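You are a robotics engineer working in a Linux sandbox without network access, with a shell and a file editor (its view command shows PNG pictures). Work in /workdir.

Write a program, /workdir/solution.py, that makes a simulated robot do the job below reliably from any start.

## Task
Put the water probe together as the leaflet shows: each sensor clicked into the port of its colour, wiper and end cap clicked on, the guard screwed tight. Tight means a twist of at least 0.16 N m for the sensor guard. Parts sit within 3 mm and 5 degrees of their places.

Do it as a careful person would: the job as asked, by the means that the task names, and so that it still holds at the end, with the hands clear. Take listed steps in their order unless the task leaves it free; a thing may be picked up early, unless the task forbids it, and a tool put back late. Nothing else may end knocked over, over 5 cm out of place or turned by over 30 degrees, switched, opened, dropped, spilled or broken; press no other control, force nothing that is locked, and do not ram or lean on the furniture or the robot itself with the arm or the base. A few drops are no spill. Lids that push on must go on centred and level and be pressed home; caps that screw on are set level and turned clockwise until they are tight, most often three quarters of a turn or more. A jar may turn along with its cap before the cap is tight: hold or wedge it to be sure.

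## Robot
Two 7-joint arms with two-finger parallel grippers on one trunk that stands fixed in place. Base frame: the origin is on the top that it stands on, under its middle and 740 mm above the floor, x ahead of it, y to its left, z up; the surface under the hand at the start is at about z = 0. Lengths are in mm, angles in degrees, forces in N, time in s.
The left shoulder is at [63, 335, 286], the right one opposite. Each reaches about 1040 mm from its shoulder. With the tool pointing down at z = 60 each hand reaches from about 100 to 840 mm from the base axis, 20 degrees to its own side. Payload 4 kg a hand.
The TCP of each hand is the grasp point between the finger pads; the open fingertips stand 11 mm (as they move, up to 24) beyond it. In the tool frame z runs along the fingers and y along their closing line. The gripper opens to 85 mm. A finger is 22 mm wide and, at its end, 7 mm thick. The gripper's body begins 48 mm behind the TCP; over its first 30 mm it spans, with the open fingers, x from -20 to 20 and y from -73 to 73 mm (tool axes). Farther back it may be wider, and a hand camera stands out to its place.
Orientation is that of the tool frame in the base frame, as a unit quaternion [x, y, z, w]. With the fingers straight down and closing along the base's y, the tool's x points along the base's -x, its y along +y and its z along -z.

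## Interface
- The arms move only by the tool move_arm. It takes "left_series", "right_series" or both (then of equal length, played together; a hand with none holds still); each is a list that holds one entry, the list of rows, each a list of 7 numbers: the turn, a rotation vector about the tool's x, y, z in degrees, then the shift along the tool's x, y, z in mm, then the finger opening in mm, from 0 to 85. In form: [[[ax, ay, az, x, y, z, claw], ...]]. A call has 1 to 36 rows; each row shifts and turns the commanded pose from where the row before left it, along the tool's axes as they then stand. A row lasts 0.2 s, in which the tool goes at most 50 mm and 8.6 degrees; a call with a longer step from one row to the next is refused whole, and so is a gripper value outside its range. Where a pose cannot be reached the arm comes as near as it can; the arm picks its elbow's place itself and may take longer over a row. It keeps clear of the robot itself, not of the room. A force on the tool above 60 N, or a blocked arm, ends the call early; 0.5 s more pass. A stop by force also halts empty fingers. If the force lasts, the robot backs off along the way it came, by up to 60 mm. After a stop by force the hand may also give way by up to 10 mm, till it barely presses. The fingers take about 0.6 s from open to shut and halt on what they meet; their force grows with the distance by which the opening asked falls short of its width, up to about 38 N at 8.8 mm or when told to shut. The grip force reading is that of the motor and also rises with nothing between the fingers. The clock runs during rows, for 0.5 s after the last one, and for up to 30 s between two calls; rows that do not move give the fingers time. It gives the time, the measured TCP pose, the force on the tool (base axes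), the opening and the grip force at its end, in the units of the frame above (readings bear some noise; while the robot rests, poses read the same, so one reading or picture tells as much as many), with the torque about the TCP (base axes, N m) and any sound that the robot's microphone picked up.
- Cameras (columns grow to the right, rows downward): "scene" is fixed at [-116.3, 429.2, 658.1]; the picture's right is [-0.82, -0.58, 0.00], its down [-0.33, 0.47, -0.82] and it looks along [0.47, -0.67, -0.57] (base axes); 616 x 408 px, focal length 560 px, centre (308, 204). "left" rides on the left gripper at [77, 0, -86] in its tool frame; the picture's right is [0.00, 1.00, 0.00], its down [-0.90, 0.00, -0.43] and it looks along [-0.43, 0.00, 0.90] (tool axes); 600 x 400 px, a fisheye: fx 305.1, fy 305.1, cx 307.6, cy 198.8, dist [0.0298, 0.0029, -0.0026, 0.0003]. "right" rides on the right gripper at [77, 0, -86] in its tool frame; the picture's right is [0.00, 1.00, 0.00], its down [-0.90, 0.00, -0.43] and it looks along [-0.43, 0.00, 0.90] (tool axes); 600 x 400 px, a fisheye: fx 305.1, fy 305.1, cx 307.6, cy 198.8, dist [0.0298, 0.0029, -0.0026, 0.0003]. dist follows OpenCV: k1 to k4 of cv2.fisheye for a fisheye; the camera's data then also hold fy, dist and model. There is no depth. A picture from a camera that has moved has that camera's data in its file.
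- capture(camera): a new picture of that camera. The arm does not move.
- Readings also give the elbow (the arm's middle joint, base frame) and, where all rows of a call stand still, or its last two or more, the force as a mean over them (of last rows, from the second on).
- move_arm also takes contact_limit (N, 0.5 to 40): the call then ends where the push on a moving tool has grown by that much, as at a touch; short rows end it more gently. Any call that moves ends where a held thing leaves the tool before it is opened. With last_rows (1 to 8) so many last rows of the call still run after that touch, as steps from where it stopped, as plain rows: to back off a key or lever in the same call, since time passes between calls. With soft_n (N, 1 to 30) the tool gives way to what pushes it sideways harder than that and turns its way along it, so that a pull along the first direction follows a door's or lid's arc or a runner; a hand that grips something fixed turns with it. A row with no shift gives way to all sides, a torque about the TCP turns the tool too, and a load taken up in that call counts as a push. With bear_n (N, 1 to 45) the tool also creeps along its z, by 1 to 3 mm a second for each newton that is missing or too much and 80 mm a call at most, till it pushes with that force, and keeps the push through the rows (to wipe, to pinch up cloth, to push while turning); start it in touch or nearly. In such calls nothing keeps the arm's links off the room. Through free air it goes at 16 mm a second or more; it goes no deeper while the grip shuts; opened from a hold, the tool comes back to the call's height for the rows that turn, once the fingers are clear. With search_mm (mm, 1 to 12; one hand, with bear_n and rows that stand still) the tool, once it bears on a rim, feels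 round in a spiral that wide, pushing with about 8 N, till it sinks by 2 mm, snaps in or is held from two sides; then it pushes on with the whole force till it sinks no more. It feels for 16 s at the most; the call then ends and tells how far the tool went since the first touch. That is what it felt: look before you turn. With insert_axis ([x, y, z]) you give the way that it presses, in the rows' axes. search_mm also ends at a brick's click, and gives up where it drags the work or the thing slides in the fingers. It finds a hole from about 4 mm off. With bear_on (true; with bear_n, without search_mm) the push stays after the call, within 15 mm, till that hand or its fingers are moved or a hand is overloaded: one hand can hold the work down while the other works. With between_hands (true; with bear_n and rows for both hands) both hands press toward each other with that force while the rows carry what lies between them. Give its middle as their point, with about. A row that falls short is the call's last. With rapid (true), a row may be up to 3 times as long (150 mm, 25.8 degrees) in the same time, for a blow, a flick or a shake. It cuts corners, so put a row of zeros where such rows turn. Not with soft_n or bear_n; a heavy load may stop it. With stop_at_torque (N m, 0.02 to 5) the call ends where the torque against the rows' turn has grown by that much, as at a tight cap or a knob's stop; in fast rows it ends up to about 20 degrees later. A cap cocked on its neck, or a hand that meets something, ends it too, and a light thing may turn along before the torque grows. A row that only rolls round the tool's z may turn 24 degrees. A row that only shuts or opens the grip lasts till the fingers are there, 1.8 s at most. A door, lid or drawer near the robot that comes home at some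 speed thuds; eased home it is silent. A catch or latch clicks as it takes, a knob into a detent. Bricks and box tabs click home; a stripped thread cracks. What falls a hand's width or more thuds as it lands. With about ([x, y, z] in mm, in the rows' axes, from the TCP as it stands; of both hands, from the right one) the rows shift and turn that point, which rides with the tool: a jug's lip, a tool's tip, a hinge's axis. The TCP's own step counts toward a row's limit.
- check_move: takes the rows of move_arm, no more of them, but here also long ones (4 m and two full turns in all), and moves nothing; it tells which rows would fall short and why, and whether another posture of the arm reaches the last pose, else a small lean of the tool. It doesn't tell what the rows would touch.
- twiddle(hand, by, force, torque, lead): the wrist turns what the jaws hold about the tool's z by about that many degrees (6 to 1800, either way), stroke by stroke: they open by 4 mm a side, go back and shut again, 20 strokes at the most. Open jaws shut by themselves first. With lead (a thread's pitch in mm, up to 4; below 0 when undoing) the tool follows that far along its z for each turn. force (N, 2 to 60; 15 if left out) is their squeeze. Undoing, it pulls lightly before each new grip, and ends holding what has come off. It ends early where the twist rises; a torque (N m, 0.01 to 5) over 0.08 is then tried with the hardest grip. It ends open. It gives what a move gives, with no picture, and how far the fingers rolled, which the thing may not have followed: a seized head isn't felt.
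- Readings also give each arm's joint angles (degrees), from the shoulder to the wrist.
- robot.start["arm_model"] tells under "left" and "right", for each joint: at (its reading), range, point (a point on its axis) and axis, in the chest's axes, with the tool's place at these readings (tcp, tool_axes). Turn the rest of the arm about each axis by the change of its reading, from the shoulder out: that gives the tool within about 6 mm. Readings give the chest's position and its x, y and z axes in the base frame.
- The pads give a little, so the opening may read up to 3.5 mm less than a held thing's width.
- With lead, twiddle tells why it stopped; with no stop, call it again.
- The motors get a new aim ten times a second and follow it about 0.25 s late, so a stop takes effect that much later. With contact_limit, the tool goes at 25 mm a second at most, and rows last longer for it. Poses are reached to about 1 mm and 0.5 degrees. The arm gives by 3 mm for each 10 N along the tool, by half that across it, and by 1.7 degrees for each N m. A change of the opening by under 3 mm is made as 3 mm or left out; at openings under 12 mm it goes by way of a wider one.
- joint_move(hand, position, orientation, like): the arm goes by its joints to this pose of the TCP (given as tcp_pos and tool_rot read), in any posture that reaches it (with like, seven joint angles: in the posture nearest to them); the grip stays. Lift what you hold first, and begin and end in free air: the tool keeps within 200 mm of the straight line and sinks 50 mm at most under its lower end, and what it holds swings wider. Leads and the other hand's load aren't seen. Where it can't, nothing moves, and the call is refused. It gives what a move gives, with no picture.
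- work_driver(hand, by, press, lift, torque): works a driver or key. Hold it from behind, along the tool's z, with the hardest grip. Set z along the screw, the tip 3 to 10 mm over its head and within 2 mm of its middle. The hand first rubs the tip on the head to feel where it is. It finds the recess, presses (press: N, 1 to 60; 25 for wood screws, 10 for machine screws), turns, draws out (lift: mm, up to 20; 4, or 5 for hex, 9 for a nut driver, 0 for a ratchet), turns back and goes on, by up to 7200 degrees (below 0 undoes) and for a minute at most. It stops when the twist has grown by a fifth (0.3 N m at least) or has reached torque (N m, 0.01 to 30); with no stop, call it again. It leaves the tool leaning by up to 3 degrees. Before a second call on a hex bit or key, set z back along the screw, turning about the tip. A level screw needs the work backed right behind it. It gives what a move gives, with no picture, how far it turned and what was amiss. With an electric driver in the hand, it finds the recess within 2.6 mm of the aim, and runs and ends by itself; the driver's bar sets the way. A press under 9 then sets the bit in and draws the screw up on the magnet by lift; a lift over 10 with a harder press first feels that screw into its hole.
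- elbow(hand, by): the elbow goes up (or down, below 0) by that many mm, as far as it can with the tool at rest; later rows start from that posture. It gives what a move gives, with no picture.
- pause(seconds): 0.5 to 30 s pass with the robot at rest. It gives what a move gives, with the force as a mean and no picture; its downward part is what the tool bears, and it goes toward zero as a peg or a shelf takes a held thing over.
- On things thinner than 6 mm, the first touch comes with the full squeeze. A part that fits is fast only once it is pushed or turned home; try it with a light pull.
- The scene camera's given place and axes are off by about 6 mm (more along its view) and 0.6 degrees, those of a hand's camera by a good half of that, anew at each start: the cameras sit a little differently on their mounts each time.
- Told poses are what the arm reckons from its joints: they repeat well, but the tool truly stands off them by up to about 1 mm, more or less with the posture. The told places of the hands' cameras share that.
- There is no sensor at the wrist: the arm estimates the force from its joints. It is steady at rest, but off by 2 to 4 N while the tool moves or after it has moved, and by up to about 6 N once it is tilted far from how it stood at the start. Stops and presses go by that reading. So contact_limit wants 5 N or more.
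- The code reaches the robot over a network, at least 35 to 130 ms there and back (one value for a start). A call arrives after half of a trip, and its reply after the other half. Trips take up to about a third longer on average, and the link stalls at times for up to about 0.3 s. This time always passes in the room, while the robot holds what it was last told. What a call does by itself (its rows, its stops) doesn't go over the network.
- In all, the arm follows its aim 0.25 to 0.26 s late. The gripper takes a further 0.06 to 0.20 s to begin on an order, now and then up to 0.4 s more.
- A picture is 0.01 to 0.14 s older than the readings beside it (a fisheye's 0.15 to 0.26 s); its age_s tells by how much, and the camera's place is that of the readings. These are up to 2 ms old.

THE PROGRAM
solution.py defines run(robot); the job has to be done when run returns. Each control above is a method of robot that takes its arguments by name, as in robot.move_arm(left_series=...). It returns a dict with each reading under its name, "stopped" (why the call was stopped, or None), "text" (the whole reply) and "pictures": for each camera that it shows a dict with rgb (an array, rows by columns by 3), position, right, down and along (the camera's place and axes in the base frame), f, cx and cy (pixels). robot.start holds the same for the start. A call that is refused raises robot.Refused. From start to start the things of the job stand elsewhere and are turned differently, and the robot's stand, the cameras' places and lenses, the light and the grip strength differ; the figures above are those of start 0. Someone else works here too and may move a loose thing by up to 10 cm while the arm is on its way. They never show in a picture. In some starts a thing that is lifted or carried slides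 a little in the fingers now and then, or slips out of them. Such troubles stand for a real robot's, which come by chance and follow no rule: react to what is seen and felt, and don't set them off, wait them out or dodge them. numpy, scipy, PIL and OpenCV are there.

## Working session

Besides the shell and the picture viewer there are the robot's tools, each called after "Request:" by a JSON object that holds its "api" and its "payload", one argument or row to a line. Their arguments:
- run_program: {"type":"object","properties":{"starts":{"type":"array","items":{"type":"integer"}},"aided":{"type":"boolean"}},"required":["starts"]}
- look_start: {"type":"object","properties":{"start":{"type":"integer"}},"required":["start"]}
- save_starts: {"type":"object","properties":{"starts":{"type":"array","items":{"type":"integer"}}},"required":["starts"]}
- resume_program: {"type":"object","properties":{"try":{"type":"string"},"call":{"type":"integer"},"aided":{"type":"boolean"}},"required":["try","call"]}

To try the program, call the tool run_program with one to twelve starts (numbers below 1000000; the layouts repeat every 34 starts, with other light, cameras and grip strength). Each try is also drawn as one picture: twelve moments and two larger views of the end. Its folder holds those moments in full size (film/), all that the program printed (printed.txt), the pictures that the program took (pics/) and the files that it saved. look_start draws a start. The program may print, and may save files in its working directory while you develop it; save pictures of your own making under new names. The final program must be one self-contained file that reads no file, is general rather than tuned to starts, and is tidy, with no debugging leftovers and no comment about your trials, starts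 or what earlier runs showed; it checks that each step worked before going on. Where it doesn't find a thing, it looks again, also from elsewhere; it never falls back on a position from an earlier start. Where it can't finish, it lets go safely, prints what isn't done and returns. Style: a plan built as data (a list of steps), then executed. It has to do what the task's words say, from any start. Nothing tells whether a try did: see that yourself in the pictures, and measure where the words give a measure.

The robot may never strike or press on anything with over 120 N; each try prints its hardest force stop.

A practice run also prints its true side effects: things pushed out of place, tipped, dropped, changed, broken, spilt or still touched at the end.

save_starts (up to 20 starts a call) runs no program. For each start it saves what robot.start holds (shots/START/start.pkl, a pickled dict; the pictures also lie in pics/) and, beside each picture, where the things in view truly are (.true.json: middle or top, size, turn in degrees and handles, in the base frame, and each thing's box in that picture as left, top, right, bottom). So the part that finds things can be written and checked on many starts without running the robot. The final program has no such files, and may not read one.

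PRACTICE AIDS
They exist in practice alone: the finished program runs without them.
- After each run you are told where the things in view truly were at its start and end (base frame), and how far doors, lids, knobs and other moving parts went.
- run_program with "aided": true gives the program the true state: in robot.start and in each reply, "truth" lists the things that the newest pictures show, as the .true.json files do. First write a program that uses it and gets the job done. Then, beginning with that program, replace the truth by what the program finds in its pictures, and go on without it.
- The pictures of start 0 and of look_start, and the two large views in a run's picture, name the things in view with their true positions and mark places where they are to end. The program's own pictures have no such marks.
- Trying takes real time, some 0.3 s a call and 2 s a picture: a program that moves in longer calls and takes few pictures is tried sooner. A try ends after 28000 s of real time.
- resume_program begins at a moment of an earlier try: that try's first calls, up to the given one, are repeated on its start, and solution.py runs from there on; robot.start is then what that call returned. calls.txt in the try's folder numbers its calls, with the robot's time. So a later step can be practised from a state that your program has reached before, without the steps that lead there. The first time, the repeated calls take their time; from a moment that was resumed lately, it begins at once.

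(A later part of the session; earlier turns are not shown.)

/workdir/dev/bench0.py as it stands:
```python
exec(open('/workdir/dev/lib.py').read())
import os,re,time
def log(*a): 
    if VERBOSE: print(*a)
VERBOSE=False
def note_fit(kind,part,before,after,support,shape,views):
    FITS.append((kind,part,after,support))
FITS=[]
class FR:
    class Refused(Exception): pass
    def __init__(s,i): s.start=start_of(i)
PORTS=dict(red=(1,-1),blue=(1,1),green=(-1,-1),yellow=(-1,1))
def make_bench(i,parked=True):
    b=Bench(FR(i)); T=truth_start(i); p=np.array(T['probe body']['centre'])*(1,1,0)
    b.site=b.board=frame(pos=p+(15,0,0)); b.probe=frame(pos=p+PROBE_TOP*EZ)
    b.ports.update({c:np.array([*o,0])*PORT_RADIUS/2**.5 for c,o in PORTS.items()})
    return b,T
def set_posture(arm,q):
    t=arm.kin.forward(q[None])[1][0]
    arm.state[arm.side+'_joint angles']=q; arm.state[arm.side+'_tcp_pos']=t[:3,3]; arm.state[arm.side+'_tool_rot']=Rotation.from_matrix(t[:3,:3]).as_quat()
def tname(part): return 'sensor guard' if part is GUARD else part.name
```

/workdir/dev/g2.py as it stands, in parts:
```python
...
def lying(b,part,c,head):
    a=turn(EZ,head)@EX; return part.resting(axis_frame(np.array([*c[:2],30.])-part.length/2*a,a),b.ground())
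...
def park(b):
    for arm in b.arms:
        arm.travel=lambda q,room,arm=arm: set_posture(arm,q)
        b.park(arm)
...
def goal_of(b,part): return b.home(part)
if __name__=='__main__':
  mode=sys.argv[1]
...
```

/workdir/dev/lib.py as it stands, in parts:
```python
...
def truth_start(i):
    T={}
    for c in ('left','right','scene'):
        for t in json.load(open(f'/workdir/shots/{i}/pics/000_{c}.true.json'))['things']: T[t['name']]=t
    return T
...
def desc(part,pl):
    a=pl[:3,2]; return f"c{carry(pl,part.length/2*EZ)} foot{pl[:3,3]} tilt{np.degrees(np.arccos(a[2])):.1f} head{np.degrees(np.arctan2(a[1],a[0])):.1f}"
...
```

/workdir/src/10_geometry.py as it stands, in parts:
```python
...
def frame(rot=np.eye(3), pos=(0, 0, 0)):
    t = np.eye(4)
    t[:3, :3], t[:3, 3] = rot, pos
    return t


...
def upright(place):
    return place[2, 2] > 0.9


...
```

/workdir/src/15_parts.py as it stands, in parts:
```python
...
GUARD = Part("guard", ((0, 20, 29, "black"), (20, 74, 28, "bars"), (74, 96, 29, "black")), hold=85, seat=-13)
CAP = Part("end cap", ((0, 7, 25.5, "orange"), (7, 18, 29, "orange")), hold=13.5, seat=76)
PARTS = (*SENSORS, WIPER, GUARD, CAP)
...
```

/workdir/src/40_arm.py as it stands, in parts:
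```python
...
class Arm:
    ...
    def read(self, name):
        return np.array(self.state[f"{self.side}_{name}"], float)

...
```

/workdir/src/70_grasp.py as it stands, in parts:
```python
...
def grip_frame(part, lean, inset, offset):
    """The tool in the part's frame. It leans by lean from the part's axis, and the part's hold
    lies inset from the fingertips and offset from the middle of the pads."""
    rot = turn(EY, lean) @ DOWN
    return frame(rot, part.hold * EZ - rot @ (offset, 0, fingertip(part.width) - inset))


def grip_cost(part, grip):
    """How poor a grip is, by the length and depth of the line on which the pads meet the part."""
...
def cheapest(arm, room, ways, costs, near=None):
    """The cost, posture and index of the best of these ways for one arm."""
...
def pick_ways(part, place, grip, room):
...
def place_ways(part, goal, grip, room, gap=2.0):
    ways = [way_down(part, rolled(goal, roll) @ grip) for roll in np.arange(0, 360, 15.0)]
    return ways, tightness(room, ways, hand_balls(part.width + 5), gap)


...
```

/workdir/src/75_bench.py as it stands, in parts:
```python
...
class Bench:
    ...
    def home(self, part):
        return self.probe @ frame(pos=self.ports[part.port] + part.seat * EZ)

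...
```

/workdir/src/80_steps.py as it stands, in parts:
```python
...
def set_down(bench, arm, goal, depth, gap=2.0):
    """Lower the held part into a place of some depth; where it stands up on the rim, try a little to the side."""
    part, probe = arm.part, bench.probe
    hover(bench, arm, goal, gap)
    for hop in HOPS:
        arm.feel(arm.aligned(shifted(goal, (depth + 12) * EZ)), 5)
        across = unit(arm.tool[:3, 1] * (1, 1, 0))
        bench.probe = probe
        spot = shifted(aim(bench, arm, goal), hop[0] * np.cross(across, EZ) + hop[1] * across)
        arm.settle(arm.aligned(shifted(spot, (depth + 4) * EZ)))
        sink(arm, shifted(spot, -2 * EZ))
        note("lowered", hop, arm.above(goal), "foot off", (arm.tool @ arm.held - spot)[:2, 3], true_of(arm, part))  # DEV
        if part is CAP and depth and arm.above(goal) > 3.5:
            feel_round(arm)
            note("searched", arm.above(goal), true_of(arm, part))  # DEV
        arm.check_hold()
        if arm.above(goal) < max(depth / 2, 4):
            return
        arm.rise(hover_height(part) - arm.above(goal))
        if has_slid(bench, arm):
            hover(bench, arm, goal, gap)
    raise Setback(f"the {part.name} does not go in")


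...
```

Request:
{"api": "run_program", "payload": {
  "starts": [0,5,6,9,12,13],
  "aided": true
}}

```text
start 0: the program ran to its end; ended at 708 s after 340 calls; force stops 0; side effects: none; picture: runs/028_start0/film.png
truly, at the start (base frame, mm): blue sensor middle [212.0, -20.0, 40.0], turned -90.0 degrees; red sensor middle [212.0, -110.0, 43.0], turned -90.0 degrees; yellow sensor middle [212.0, -65.0, 44.0], turned -90.0 degrees; green sensor middle [212.0, 25.0, 44.0], turned -90.0 degrees; wiper middle [254.0, 17.0, 16.0], turned -178.0 degrees; sensor guard middle [221.0, -260.0, 37.0], turned 149.0 degrees; end cap middle [334.0, -281.0, 17.0], turned 177.0 degrees; water probe leaflet middle [498.0, -81.0, 143.0], turned -89.0 degrees; probe body middle [272.0, -170.0, 46.0], turned -90.0 degrees; grey work board middle [287.0, -170.0, 11.0], turned -90.0 degrees
truly, at the end (base frame, mm): blue sensor middle [285.0, -158.0, 101.0], turned -79.0 degrees; red sensor middle [283.0, -183.0, 104.0], turned -93.0 degrees; yellow sensor middle [260.0, -157.0, 105.0], turned -137.0 degrees; green sensor middle [259.0, -182.0, 105.0], turned -93.0 degrees; wiper middle [272.0, -170.0, 113.0], turned 113.0 degrees; sensor guard middle [272.0, -170.0, 118.0], turned -72.0 degrees; end cap middle [272.0, -170.0, 168.0], turned 174.0 degrees
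Done: find the probe and its parts.
Done: click in the red sensor.
Done: click in the blue sensor.
Done: click in the green sensor.
Done: click in the yellow sensor.
Done: click in the wiper.
Done: screw the guard tight.
Done: click on the end cap.
Done: take the hands clear.
The probe is put together.

start 5: the program ran to its end; ended at 613 s after 303 calls; force stops 0; side effects: none; picture: runs/028_start5/film.png
truly, at the start (base frame, mm): blue sensor middle [212.0, 380.0, 40.0], turned -90.0 degrees; red sensor middle [212.0, 290.0, 43.0], turned -90.0 degrees; yellow sensor middle [212.0, 335.0, 44.0], turned -90.0 degrees; green sensor middle [212.0, 425.0, 44.0], turned -90.0 degrees; wiper middle [305.0, 291.0, 16.0], turned 102.0 degrees; sensor guard middle [212.0, 88.0, 37.0], turned 121.0 degrees; end cap middle [358.0, 61.0, 17.0], turned 125.0 degrees; water probe leaflet middle [500.0, 180.0, 143.0], turned -92.0 degrees; probe body middle [272.0, 230.0, 46.0], turned -90.0 degrees; grey work board middle [287.0, 230.0, 11.0], turned -90.0 degrees
truly, at the end (base frame, mm): blue sensor middle [285.0, 243.0, 101.0], turned -16.0 degrees; red sensor middle [285.0, 218.0, 104.0], turned -91.0 degrees; yellow sensor middle [260.0, 243.0, 105.0], turned -150.0 degrees; green sensor middle [260.0, 218.0, 105.0], turned -76.0 degrees; wiper middle [310.0, 292.0, 16.0], turned 24.0 degrees; sensor guard middle [209.0, 87.0, 37.0], turned -171.0 degrees; end cap middle [358.0, 61.0, 17.0], turned 125.0 degrees; probe body middle [272.0, 230.0, 46.0], turned -90.0 degrees; grey work board middle [287.0, 230.0, 11.0], turned -90.0 degrees; water probe leaflet middle [500.0, 180.0, 143.0], turned -92.0 degrees
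Done: find the probe and its parts.
Done: click in the red sensor.
Done: click in the blue sensor.
Done: click in the green sensor.
Done: click in the yellow sensor.
Setback, trying to click in the wiper: there is no way to grip the wiper.
Setback, trying to click in the wiper: there is no way to grip the wiper.
Setback, trying to click in the wiper: there is no way to grip the wiper.
Setback, trying to click in the wiper: there is no way to grip the wiper.
Setback, trying to click in the wiper: there is no way to grip the wiper.
Setback, trying to click in the wiper: there is no way to grip the wiper.
Not done: click in the wiper; screw the guard tight; click on the end cap; take the hands clear.

start 6: the program ran to its end; ended at 441 s after 184 calls; force stops 0; side effects: none; picture: runs/028_start6/film.png
truly, at the start (base frame, mm): blue sensor middle [212.0, 180.0, 40.0], turned -90.0 degrees; red sensor middle [212.0, 90.0, 43.0], turned -90.0 degrees; yellow sensor middle [212.0, 135.0, 44.0], turned -90.0 degrees; green sensor middle [212.0, 225.0, 44.0], turned -90.0 degrees; wiper middle [310.0, 158.0, 16.0], turned 109.0 degrees; sensor guard middle [206.0, -54.0, 37.0], turned 171.0 degrees; end cap middle [365.0, 74.0, 17.0], turned 110.0 degrees; water probe leaflet middle [498.0, 54.0, 143.0], turned -90.0 degrees; probe body middle [272.0, 30.0, 46.0], turned -90.0 degrees; grey work board middle [287.0, 30.0, 11.0], turned -90.0 degrees
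truly, at the end (base frame, mm): blue sensor middle [315.0, 133.0, 14.0], turned 74.0 degrees; red sensor middle [285.0, 17.0, 104.0], turned -106.0 degrees; yellow sensor middle [212.0, 135.0, 44.0], turned -90.0 degrees; green sensor middle [212.0, 225.0, 44.0], turned -90.0 degrees; wiper middle [310.0, 158.0, 16.0], turned 109.0 degrees; sensor guard middle [206.0, -54.0, 37.0], turned 171.0 degrees; end cap middle [365.0, 74.0, 17.0], turned 110.0 degrees; probe body middle [272.0, 30.0, 46.0], turned -90.0 degrees; grey work board middle [287.0, 30.0, 11.0], turned -90.0 degrees; water probe leaflet middle [498.0, 54.0, 143.0], turned -90.0 degrees
Done: find the probe and its parts.
Done: click in the red sensor.
Setback, trying to click in the blue sensor: the right arm was stopped: stopped (right hand): the held thing left the tool; the commanded pose is now the measured one.
Setback, trying to click in the blue sensor: there is no way to grip the blue sensor.
Setback, trying to click in the blue sensor: there is no way to grip the blue sensor.
Setback, trying to click in the blue sensor: there is no way to grip the blue sensor.
Setback, trying to click in the blue sensor: there is no way to grip the blue sensor.
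Setback, trying to click in the blue sensor: there is no way to grip the blue sensor.
Not done: click in the blue sensor; click in the green sensor; click in the yellow sensor; click in the wiper; screw the guard tight; click on the end cap; take the hands clear.

start 9: the program ran to its end; ended at 728 s after 344 calls; force stops 0; side effects: none; picture: runs/028_start9/film.png
truly, at the start (base frame, mm): blue sensor middle [212.0, 280.0, 40.0], turned -90.0 degrees; red sensor middle [212.0, 190.0, 43.0], turned -90.0 degrees; yellow sensor middle [212.0, 235.0, 44.0], turned -90.0 degrees; green sensor middle [212.0, 325.0, 44.0], turned -90.0 degrees; wiper middle [260.0, 394.0, 12.0], turned -20.0 degrees; sensor guard middle [263.0, 36.0, 37.0], turned -150.0 degrees; end cap middle [325.0, 235.0, 17.0], turned 151.0 degrees; water probe leaflet middle [488.0, 114.0, 143.0], turned -91.0 degrees; probe body middle [272.0, 130.0, 46.0], turned -90.0 degrees; grey work board middle [287.0, 130.0, 11.0], turned -90.0 degrees
truly, at the end (base frame, mm): blue sensor middle [285.0, 142.0, 101.0], turned -18.0 degrees; red sensor middle [284.0, 117.0, 104.0], turned -108.0 degrees; green sensor middle [259.0, 118.0, 105.0], turned 91.0 degrees; wiper middle [272.0, 130.0, 113.0], turned 84.0 degrees; sensor guard middle [272.0, 130.0, 118.0], turned -68.0 degrees; end cap middle [272.0, 130.0, 168.0], turned 147.0 degrees
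Done: find the probe and its parts.
Done: click in the red sensor.
Done: click in the blue sensor.
Done: click in the green sensor.
Done: click in the yellow sensor.
Done: click in the wiper.
Done: screw the guard tight.
Done: click on the end cap.
Done: take the hands clear.
The probe is put together.

start 12: the program ran to its end; ended at 624 s after 335 calls; force stops 0; side effects: none; picture: runs/028_start12/film.png
truly, at the start (base frame, mm): blue sensor middle [212.0, -20.0, 40.0], turned -90.0 degrees; red sensor middle [212.0, -110.0, 43.0], turned -90.0 degrees; yellow sensor middle [212.0, -65.0, 44.0], turned -90.0 degrees; green sensor middle [212.0, 25.0, 44.0], turned -90.0 degrees; wiper middle [244.0, 68.0, 12.0], turned 44.0 degrees; sensor guard middle [207.0, -334.0, 37.0], turned 180.0 degrees; end cap middle [359.0, -207.0, 17.0], turned 160.0 degrees; water probe leaflet middle [499.0, -188.0, 143.0], turned -90.0 degrees; probe body middle [272.0, -170.0, 46.0], turned -90.0 degrees; grey work board middle [287.0, -170.0, 11.0], turned -90.0 degrees
truly, at the end (base frame, mm): blue sensor middle [285.0, -157.0, 101.0], turned -76.0 degrees; red sensor middle [285.0, -182.0, 104.0], turned -89.0 degrees; yellow sensor middle [260.0, -157.0, 105.0], turned -135.0 degrees; green sensor middle [260.0, -182.0, 105.0], turned -90.0 degrees; wiper middle [273.0, -170.0, 113.0], turned 75.0 degrees; sensor guard middle [207.0, -334.0, 37.0], turned 180.0 degrees; end cap middle [359.0, -207.0, 17.0], turned 160.0 degrees; probe body middle [273.0, -170.0, 46.0], turned -90.0 degrees; grey work board middle [287.0, -170.0, 11.0], turned -90.0 degrees; water probe leaflet middle [499.0, -188.0, 143.0], turned -90.0 degrees
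Done: find the probe and its parts.
Done: click in the red sensor.
Done: click in the blue sensor.
Done: click in the green sensor.
Done: click in the yellow sensor.
Done: click in the wiper.
Setback, trying to screw the guard tight: there is no way to grip the guard.
Setback, trying to screw the guard tight: there is no way to grip the guard.
Setback, trying to screw the guard tight: there is no way to grip the guard.
Setback, trying to screw the guard tight: there is no way to grip the guard.
Setback, trying to screw the guard tight: there is no way to grip the guard.
Setback, trying to screw the guard tight: there is no way to grip the guard.
Not done: screw the guard tight; click on the end cap; take the hands clear.

start 13: the program ran to its end; ended at 778 s after 374 calls; force stops 0; side effects: none; picture: runs/028_start13/film.png
truly, at the start (base frame, mm): blue sensor middle [212.0, 280.0, 40.0], turned -90.0 degrees; red sensor middle [212.0, 190.0, 43.0], turned -90.0 degrees; yellow sensor middle [212.0, 235.0, 44.0], turned -90.0 degrees; green sensor middle [212.0, 325.0, 44.0], turned -90.0 degrees; wiper middle [303.0, 333.0, 16.0], turned 165.0 degrees; sensor guard middle [279.0, 230.0, 37.0], turned -97.0 degrees; end cap middle [347.0, 73.0, 17.0], turned -79.0 degrees; water probe leaflet middle [498.0, 146.0, 143.0], turned -90.0 degrees; probe body middle [272.0, 130.0, 46.0], turned -90.0 degrees; grey work board middle [287.0, 130.0, 11.0], turned -90.0 degrees
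truly, at the end (base frame, mm): blue sensor middle [285.0, 143.0, 101.0], turned -17.0 degrees; red sensor middle [284.0, 119.0, 104.0], turned -106.0 degrees; yellow sensor middle [260.0, 144.0, 105.0], turned -122.0 degrees; green sensor middle [259.0, 119.0, 105.0], turned 90.0 degrees; wiper middle [272.0, 131.0, 113.0], turned 77.0 degrees; sensor guard middle [272.0, 131.0, 118.0], turned 179.0 degrees; end cap middle [272.0, 131.0, 168.0], turned -81.0 degrees
Done: find the probe and its parts.
Done: click in the red sensor.
Done: click in the blue sensor.
Done: click in the green sensor.
Done: click in the yellow sensor.
Done: click in the wiper.
Done: screw the guard tight.
Done: click on the end cap.
Done: take the hands clear.
The probe is put together.
```

```bash
cd /workdir; cat /tmp/g2.txt | cut -c1-200 | grep -c . ; grep NONE /tmp/g2.txt | cut -c1-200; for r in runs/028*; do echo $r; grep -h -E "lowered|SLID|neck|stands|twiddled|searched" $r/log.txt | cut -c4-130 | sed 's/the twist at the wrist rose to the torque asked for/TQ/; s/foot off//; s/\[cpu.*//' | grep -v "twiddled None"; done
```

```text
64
near 0 [ 272. -170.] 12s red l17 blu r35 gre r27 yel r31 wip NONE[c[246.8  11.3  15.8] -97.4] gua r41 end l35
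near 2 [222. 180.] 16s red r40 blu l67 gre l66 yel r141 wip l84 gua NONE[c[181.8  64.4  37. ] -144.0] end r25
near 3 [ 272. -170.] 13s red l17 blu r35 gre r27 yel r32 wip l61 gua r34 end NONE[c[ 376.  -204.6   17. ] 0.0]
near 11 [ 272. -170.] 14s red l17 blu r35 gre r27 yel r32 wip NONE[c[ 254.2 -239.6   15.8] 132.8] gua r39 end r43
near 24 [ 272. -170.] 13s red l17 blu r35 gre r27 yel r31 wip NONE[c[246.2 -22.7  15.8] -103.6] gua NONE[c[ 202.3 -301.2   36.4] -156.9] end r32
near 25 [272.  30.] 12s red r21 blu r24 gre l32 yel r33 wip r78 gua r38 end NONE[c[368.8  48.   17. ] 0.0]
near 27 [272.  30.] 15s red r21 blu r25 gre l31 yel r35 wip l82 gua l106 end NONE[c[351.6  43.2  17. ] 0.0]
near 29 [ 272. -170.] 15s red l17 blu r39 gre l30 yel l34 wip r104 gua l53 end NONE[c[ 362.7 -183.    17. ] 0.0]
near 30 [ 272. -170.] 13s red l17 blu r35 gre r27 yel r32 wip NONE[c[355.   78.7  12.2] 39.4] gua r64 end l39
near 33 [272. 130.] 18s red r19 blu l48 gre l42 yel r50 wip r79 gua NONE[c[180.8  57.1  35.5] -148.0] end r42
far 0 [ 272. -170.] 14s red l17 blu r35 gre r27 yel r31 wip NONE[c[182.5 -39.7  11.9] -97.4] gua r39 end r54
far 2 [222. 180.] 19s red r40 blu l67 gre l66 yel r141 wip l85 gua NONE[c[159.9  37.   36.9] -157.6] end r25
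far 7 [272. 130.] 17s red r19 blu l47 gre l40 yel r50 wip l83 gua r45 end NONE[c[369.  154.6  17. ] 0.0]
far 11 [ 272. -170.] 14s red l17 blu r35 gre r27 yel r32 wip NONE[c[ 192.6 -298.7   12.2] 132.8] gua l126 end r48
far 12 [ 272. -170.] 15s red l17 blu r39 gre l30 yel l34 wip l59 gua r126 end NONE[c[ 367.1 -189.9   17. ] 0.0]
far 14 [272.  30.] 11s red r21 blu r24 gre r34 yel r33 wip NONE[c[256.  244.5  15.5] -91.3] gua l74 end r27
far 15 [ 272. -170.] 17s red l17 blu l37 gre r28 yel l33 wip NONE[c[ 107.6 -253.6    7.8] -21.0] gua r76 end r48
far 16 [272. 130.] 14s red r19 blu l45 gre l39 yel r50 wip NONE[c[336.1 132.5  15.8] -111.0] gua l135 end r32
far 21 [272. 230.] 18s red l32 blu l48 gre l54 yel r75 wip NONE[c[247.4 470.5  12.4] -85.9] gua r65 end l63
far 22 [272. 230.] 18s red l34 blu l47 gre l51 yel r75 wip NONE[c[360.8 355.7  15.8] -58.7] gua l86 end r31
far 29 [ 272. -170.] 17s red l17 blu r39 gre l30 yel l34 wip r104 gua r99 end NONE[c[ 358.  -183.2   17. ] 0.0]
runs/028_start0
lowered (0, 0) 0.89  [-0.1  0.2] TRUE [284.0, -183.0, 105.0] tilt 0 yaw -90.0 
lowered (0, 0) 0.62  [ 0.4 -0.3] TRUE [285.0, -158.0, 102.0] tilt 0 yaw -76.0 
lowered (0, 0) 0.92  [ 0.2 -0. ] TRUE [260.0, -183.0, 106.0] tilt 0 yaw -90.0 
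lowered (0, 0) 1.13  [ 0.2 -0.2] TRUE [260.0, -157.0, 106.0] tilt 0 yaw -135.0 
lowered (0, 0) 1.05  [ 0.5 -0.6] TRUE [272.0, -170.0, 114.0] tilt 0 yaw 116.0 
lowered (0, 0) 6.44  [-0.6 -0.8] TRUE [273.0, -172.0, 130.0] tilt 2 yaw -51.0 
guard stands at 13.2 
neck 11.06 TRUE [273.0, -171.0, 130.0] tilt 1 yaw -51.0 
neck searched 9.06 TRUE [275.0, -170.0, 129.0] tilt 4 yaw -50.0 
neck turned 6.36 TRUE [274.0, -171.0, 126.0] tilt 3 yaw -71.0 
guard stands at 9.26 
twiddled TQ 326.0 TRUE [272.0, -170.0, 118.0] tilt 0 yaw -68.0 TRUE [272.0, -1
twiddled TQ 2.0 TRUE [271.0, -170.0, 118.0] tilt 0 yaw -72.0 TRUE [271.0, -170
lowered (0, 0) 1.08  [0.3 0.4] TRUE [272.0, -170.0, 170.0] tilt 0 yaw 174.0 
runs/028_start12
lowered (0, 0) 1.19  [-0.2 -0.1] TRUE [285.0, -183.0, 105.0] tilt 0 yaw -90.0 
lowered (0, 0) 1.8  [0.4 0.2] TRUE [285.0, -158.0, 102.0] tilt 0 yaw -76.0 
lowered (0, 0) 1.09  [-0.1  0.5] TRUE [260.0, -182.0, 106.0] tilt 0 yaw -90.0 
lowered (0, 0) 1.39  [0.  0.1] TRUE [260.0, -157.0, 106.0] tilt 0 yaw -135.0 
lowered (0, 0) 2.43  [-0.1 -0.6] TRUE [273.0, -169.0, 114.0] tilt 2 yaw 74.0 
runs/028_start13
lowered (0, 0) 1.05  [-0.2  1.1] TRUE [284.0, 117.0, 105.0] tilt 0 yaw -104.0 
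lowered (0, 0) 10.4  [ 0.5 -0.6] TRUE [285.0, 144.0, 112.0] tilt 0 yaw -14.0 
lowered (2, 0) 0.93  [0.2 0.4] TRUE [285.0, 143.0, 102.0] tilt 1 yaw -15.0 
lowered (0, 0) 11.53  [-0.6 -0. ] TRUE [257.0, 117.0, 117.0] tilt 0 yaw 91.0 
lowered (2, 0) 0.84  [-0.2 -0.2] TRUE [260.0, 118.0, 106.0] tilt 0 yaw 91.0 
lowered (0, 0) 1.03  [-0.3  0.2] TRUE [260.0, 143.0, 106.0] tilt 0 yaw -120.0 
SLID [ 0.2 -3.6 -0.7] 1.96 
lowered (0, 0) 2.09  [-0.3  0.1] TRUE [272.0, 130.0, 114.0] tilt 1 yaw 79.0 
lowered (0, 0) 7.1  [-0.7 -0. ] TRUE [271.0, 130.0, 130.0] tilt 1 yaw -170.0 
guard stands at 11.54 
neck 11.13 TRUE [272.0, 130.0, 130.0] tilt 0 yaw -170.0 
neck searched 11.12 TRUE [275.0, 131.0, 130.0] tilt 2 yaw -171.0 
neck turned 7.53 TRUE [274.0, 130.0, 126.0] tilt 1 yaw -179.0 
guard stands at 5.86 
twiddled TQ 304.0 TRUE [272.0, 132.0, 118.0] tilt 0 yaw 180.0 TRUE [272.0, 132
twiddled TQ 2.0 TRUE [272.0, 131.0, 118.0] tilt 0 yaw 179.0 TRUE [272.0, 131.0
lowered (0, 0) 1.24  [-0.1 -0.2] TRUE [272.0, 132.0, 169.0] tilt 0 yaw -81.0 
runs/028_start5
lowered (0, 0) 0.89  [-0.4  0.1] TRUE [285.0, 217.0, 105.0] tilt 0 yaw -90.0 
lowered (0, 0) 0.95  [-0.1 -0.2] TRUE [285.0, 243.0, 102.0] tilt 0 yaw -15.0 
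lowered (0, 0) 1.13  [0.1 0.4] TRUE [260.0, 217.0, 106.0] tilt 0 yaw -75.0 
lowered (0, 0) 2.0  [0.6 0.3] TRUE [260.0, 243.0, 106.0] tilt 1 yaw -150.0 
runs/028_start6
lowered (0, 0) 1.49  [-0.4 -0.3] TRUE [284.0, 17.0, 105.0] tilt 0 yaw -106.0 
runs/028_start9
lowered (0, 0) 10.31  [0.2 0.3] TRUE [285.0, 118.0, 115.0] tilt 0 yaw -105.0 
lowered (2, 0) 0.91  [0.1 0.5] TRUE [285.0, 116.0, 105.0] tilt 0 yaw -106.0 
lowered (0, 0) 0.52  [ 0.2 -0.3] TRUE [285.0, 142.0, 102.0] tilt 1 yaw -16.0 
lowered (0, 0) 0.74  [1.  0.5] TRUE [258.0, 117.0, 106.0] tilt 1 yaw 91.0 
lowered (0, 0) 0.72  [-0.5  0.2] TRUE [259.0, 142.0, 106.0] tilt 1 yaw 59.0 
lowered (0, 0) 0.67  [0.2 0.7] TRUE [272.0, 129.0, 114.0] tilt 1 yaw 86.0 
lowered (0, 0) -1.74  [-0.4 -0.9] TRUE [272.0, 129.0, 124.0] tilt 0 yaw -66.0 
guard stands at 5.49 
twiddled TQ 298.0 TRUE [272.0, 129.0, 118.0] tilt 0 yaw -65.0 TRUE [272.0, 129
twiddled TQ 2.0 TRUE [272.0, 130.0, 118.0] tilt 0 yaw -68.0 TRUE [272.0, 130.0
lowered (0, 0) 1.21  [ 0.9 -0.5] TRUE [272.0, 130.0, 169.0] tilt 1 yaw 147.0 
```

```bash
cd /workdir; grep -B6 -m1 "held thing left" runs/028_start6/log.txt | cut -c1-150; grep -E "rest (guard|wiper|blue)" runs/028_start12/log.txt | tail -1 | cut -c1-170;  grep -E "rest wiper" runs/028_start5/log.txt | tail -1 | cut -c1-170; grep -E "rest blue" runs/028_start6/log.txt | tail -1 | cut -c1-170; grep drop /tmp/g2.txt | cut -c1-200
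cat > dev/g3.py <<'E'
exec(open('dev/g2.py').read().split("if __name__")[0])
def why(b,part,pl):
    room=b.room(part); print(part.name,desc(part,pl))
    for lean in ((0,12,24,36,48) if upright(pl) else (30,45,60,70,80,90,100)):
      for side in (-1,1):
        out=[]
        for inset in (4,6,10,15):
          for off in (0,-4,4,-7,7):
            g=grip_frame(part,side*lean,inset,off)
            if grip_cost(part,g)==np.inf: continue
            pk=pick_ways(part,pl,g,room); pc=place_ways(part,b.home(part),g,room)
            out.append((pk[1].min()+0,pc[1].min(),pk,pc))
        a=[o for o in out if o[0]<np.inf]; c=[o for o in out if o[1]<np.inf]; both=[o for o in a if o[1]<np.inf]
        s=f'  {side*lean}: grips {len(out)} pick {len(a)} place {len(c)} both {len(both)}'
        if a:
            o=min(both or a,key=lambda o:o[0]); s+=' arm pick '+str([round(cheapest(arm,room,*o[2])[0],0) for arm in b.arms])+' place '+str([round(cheapest(arm,room,*o[3])[0],0) for arm in b.arms])
        print(s.replace('np.float64',''))
def setup(i,part):
    b,T=make_bench(i); b.places[CAP]=frame(pos=(*T['end cap']['centre'][:2],8)); park(b); b.fitted=list(PARTS[:PARTS.index(part)]); return b
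b=setup(12,GUARD); why(b,GUARD,lying(b,GUARD,(207,-334),-90))
b=setup(3,CAP); why(b,CAP,b.places[CAP])
E
python dev/g3.py
```

```text
  view 28 (call 87)
>> fit39 rest blue sensor s=0.64 c[211.9 179.5  40. ] tilt 0.0 head 18.1 foot moved [ 0.1 -0.2  0. ] err [-0.1 -0.5  0. ] T0/-90 v[28]
  #88 176s r move_ {'contact_limit': 6} p[212.2 183.5  74. ] z[-0.0, -0.0, -1.0] F[-3.  -1.8  2.2] w25.6 g0.0 q[ 80  45  12  86 -11  51  25]   
  #89 177s r move_  p[212.3 183.6  74.4] z[-0.0, 0.0, -1.0] F[-3.  -1.8  2.6] w12.4 g37.0 q[ 80  45  12  86 -11  51  25]   
  #90 179s r move_  p[212.6 183.4 119.6] z[-0.0, -0.0, -1.0] F[-3.  -1.9  1.5] w12.4 g36.7 q[ 80  41  12  83 -10  57  24]   
  #91 180s r joint  p[227.1 155.6 178.7] z[0.01, -0.01, -1.0] F[-2.8  0.1 -0.1] w12.4 g36.9 q[ 81  34  17  84 -10  63  27] dq 1  
  #92 182s r joint  p[273.5  78.  207.6] z[0.01, 0.0, -1.0] F[-1.3 -2.   1.6] w0.0 g29.5 q[ 77  26  21  93 -10  62  36] dq 5 stopped (right hand): the
>> fit155 rest guard s=0.59 c[ 206.8 -333.4   36.4] tilt 91.2 head -163.9 foot moved [-0.1 -0.  -0.1] err [-0.2  0.6 -0.6] T90/180 v[87, 88]
>> fit191 rest wiper s=0.55 c[310.5 293.3  15.7] tilt 84.3 head -73.9 foot moved [ 0. -0.  0.] err [ 0.5  1.3 -0.3] T84/24 v[80, 81]
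>> fit224 rest blue sensor s=0.58 c[315.2 133.1  13.9] tilt 90.1 head -16.9 foot moved [-0. -0. -0.] err [ 0.2  0.1 -0.1] T90/74 v[62, 63]
guard c[ 207. -334.   37.] foot[ 207. -286.   37.] tilt90.0 head-90.0
  -30: grips 20 pick 20 place 20 both 20 arm pick [inf, (30.0)] place [(12.0), (11.0)]
  30: grips 20 pick 0 place 20 both 0
  -45: grips 20 pick 20 place 20 both 20 arm pick [inf, (25.0)] place [(13.0), (12.0)]
  45: grips 20 pick 20 place 20 both 20 arm pick [inf, (32.0)] place [(10.0), (10.0)]
  -60: grips 20 pick 20 place 20 both 20 arm pick [inf, (29.0)] place [(21.0), (15.0)]
  60: grips 20 pick 20 place 20 both 20 arm pick [inf, (39.0)] place [(18.0), (10.0)]
  -70: grips 20 pick 20 place 20 both 20 arm pick [inf, (31.0)] place [(21.0), (20.0)]
  70: grips 20 pick 20 place 20 both 20 arm pick [inf, (40.0)] place [(23.0), (15.0)]
  -80: grips 20 pick 20 place 20 both 20 arm pick [inf, (38.0)] place [(28.0), (29.0)]
  80: grips 20 pick 20 place 20 both 20 arm pick [inf, (47.0)] place [(31.0), (29.0)]
  -90: grips 20 pick 20 place 20 both 20 arm pick [inf, (45.0)] place [(39.0), (42.0)]
  90: grips 20 pick 20 place 20 both 20 arm pick [inf, (54.0)] place [(44.0), (45.0)]
  -100: grips 20 pick 20 place 20 both 20 arm pick [(59.0), (49.0)] place [(58.0), (53.0)]
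  100: grips 20 pick 20 place 20 both 20 arm pick [(49.0), (56.0)] place [(65.0), (61.0)]
end cap c[ 376. -205.   17.] foot[ 376. -205.    8.] tilt0.0 head0.0
  0: grips 20 pick 0 place 20 both 0
  0: grips 20 pick 0 place 20 both 0
  -12: grips 20 pick 0 place 20 both 0
  12: grips 20 pick 0 place 20 both 0
  -24: grips 20 pick 0 place 20 both 0
  24: grips 20 pick 0 place 20 both 0
  -36: grips 20 pick 0 place 20 both 0
  36: grips 20 pick 0 place 20 both 0
  -48: grips 20 pick 0 place 20 both 0
  48: grips 20 pick 0 place 20 both 0
```

```bash
cd /workdir; python - <<'E'
exec(open('dev/bench0.py').read())
for i in range(34):
    T=truth_start(i); L=T.get('water probe leaflet'); bd=T['grey work board']['centre']
    print(i, L and (np.array(L['centre'])-bd*np.array([1,1,0]),L['size'],L['yaw'],L.get('tilt')), [n for n in T if n not in ('wiper','sensor guard','end cap','probe body','grey work board','water probe leaflet') and 'sensor' not in n], end=' | ' if i%2==0 else '\n')
E
python - <<'E'
import cv2,numpy as np
a=[cv2.imread(f'/workdir/shots/{i}/pics/000_scene.png') for i in (3,25,2,20)]
cv2.imwrite('/workdir/pics/a.png',np.vstack([np.hstack(a[:2]),np.hstack(a[2:])]))
E
grep drop /tmp/g2.txt | cut -c1-200
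```

```text
0 (array([211.,  89., 143.]), [420.0, 145.0, 287.0], -89.0, 0) [] | 1 (array([206.,  -8., 143.]), [420.0, 145.0, 287.0], -93.0, 0) []
2 (array([203.,  91., 143.]), [420.0, 145.0, 287.0], -94.0, 0) [] | 3 (array([212.,   6., 143.]), [420.0, 145.0, 287.0], -91.0, 0) []
4 (array([ 215., -104.,  143.]), [420.0, 145.0, 287.0], -91.0, 0) [] | 5 (array([213., -50., 143.]), [420.0, 145.0, 287.0], -92.0, 0) []
6 (array([211.,  24., 143.]), [420.0, 145.0, 287.0], -90.0, 0) [] | 7 (array([206.,  40., 143.]), [420.0, 145.0, 287.0], -89.0, 0) []
8 (array([207., -12., 143.]), [420.0, 145.0, 287.0], -90.0, 0) [] | 9 (array([201., -16., 143.]), [420.0, 145.0, 287.0], -91.0, 0) []
drop 0 [ 272. -170.] 6s red NONE[c[ 336.9 -138.    13.9] -66.3] blu NONE[c[ 272.2 -110.3   13.9] 12.1] gre l94 yel r106
drop 1 [272. 230.] 5s red NONE[c[238.4 351.4  13.9] -76.2] blu NONE[c[146.6 277.3   5.9] 41.7] gre NONE[c[179.5 228.9   5.9] 93.6] yel NONE[c[163.  283.5   8.8] -176.1]
drop 2 [222. 180.] 5s red NONE[c[204.2 248.   13.9] -119.1] blu NONE[c[226.  253.   13.9] -41.6] gre NONE[c[273.6 168.3  13.9] -128.0] yel NONE[c[244.7 256.6  13.9] 13.9]
drop 3 [ 272. -170.] 6s red r62 blu NONE[c[ 364.3 -136.    13.9] 102.3] gre l125 yel NONE[c[247.6 -31.8  13.9] -93.0]
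drop 4 [272.  30.] 6s red r74 blu r181 gre r119 yel NONE[c[243.2  86.   13.9] -129.2]
drop 5 [272. 230.] 6s red l108 blu l65 gre NONE[c[276.5 362.2  13.9] -93.1] yel NONE[c[212.7 222.4  13.9] 135.5]
drop 6 [272.  30.] 5s red NONE[c[295.6 -14.9  13.9] 17.3] blu NONE[c[377.  135.8  13.9] -48.0] gre NONE[c[356.9  23.9  13.9] 21.5] yel r139
drop 7 [272. 130.] 5s red NONE[c[170.5 210.7   5.9] 109.1] blu l173 gre NONE[c[210.1 168.4  13.9] -1.6] yel NONE[c[197.9 118.4  13.9] -4.0]Traceback (most recent call last):
  File "<stdin>", line 3, in <module>
KeyError: 'grey work board'
```

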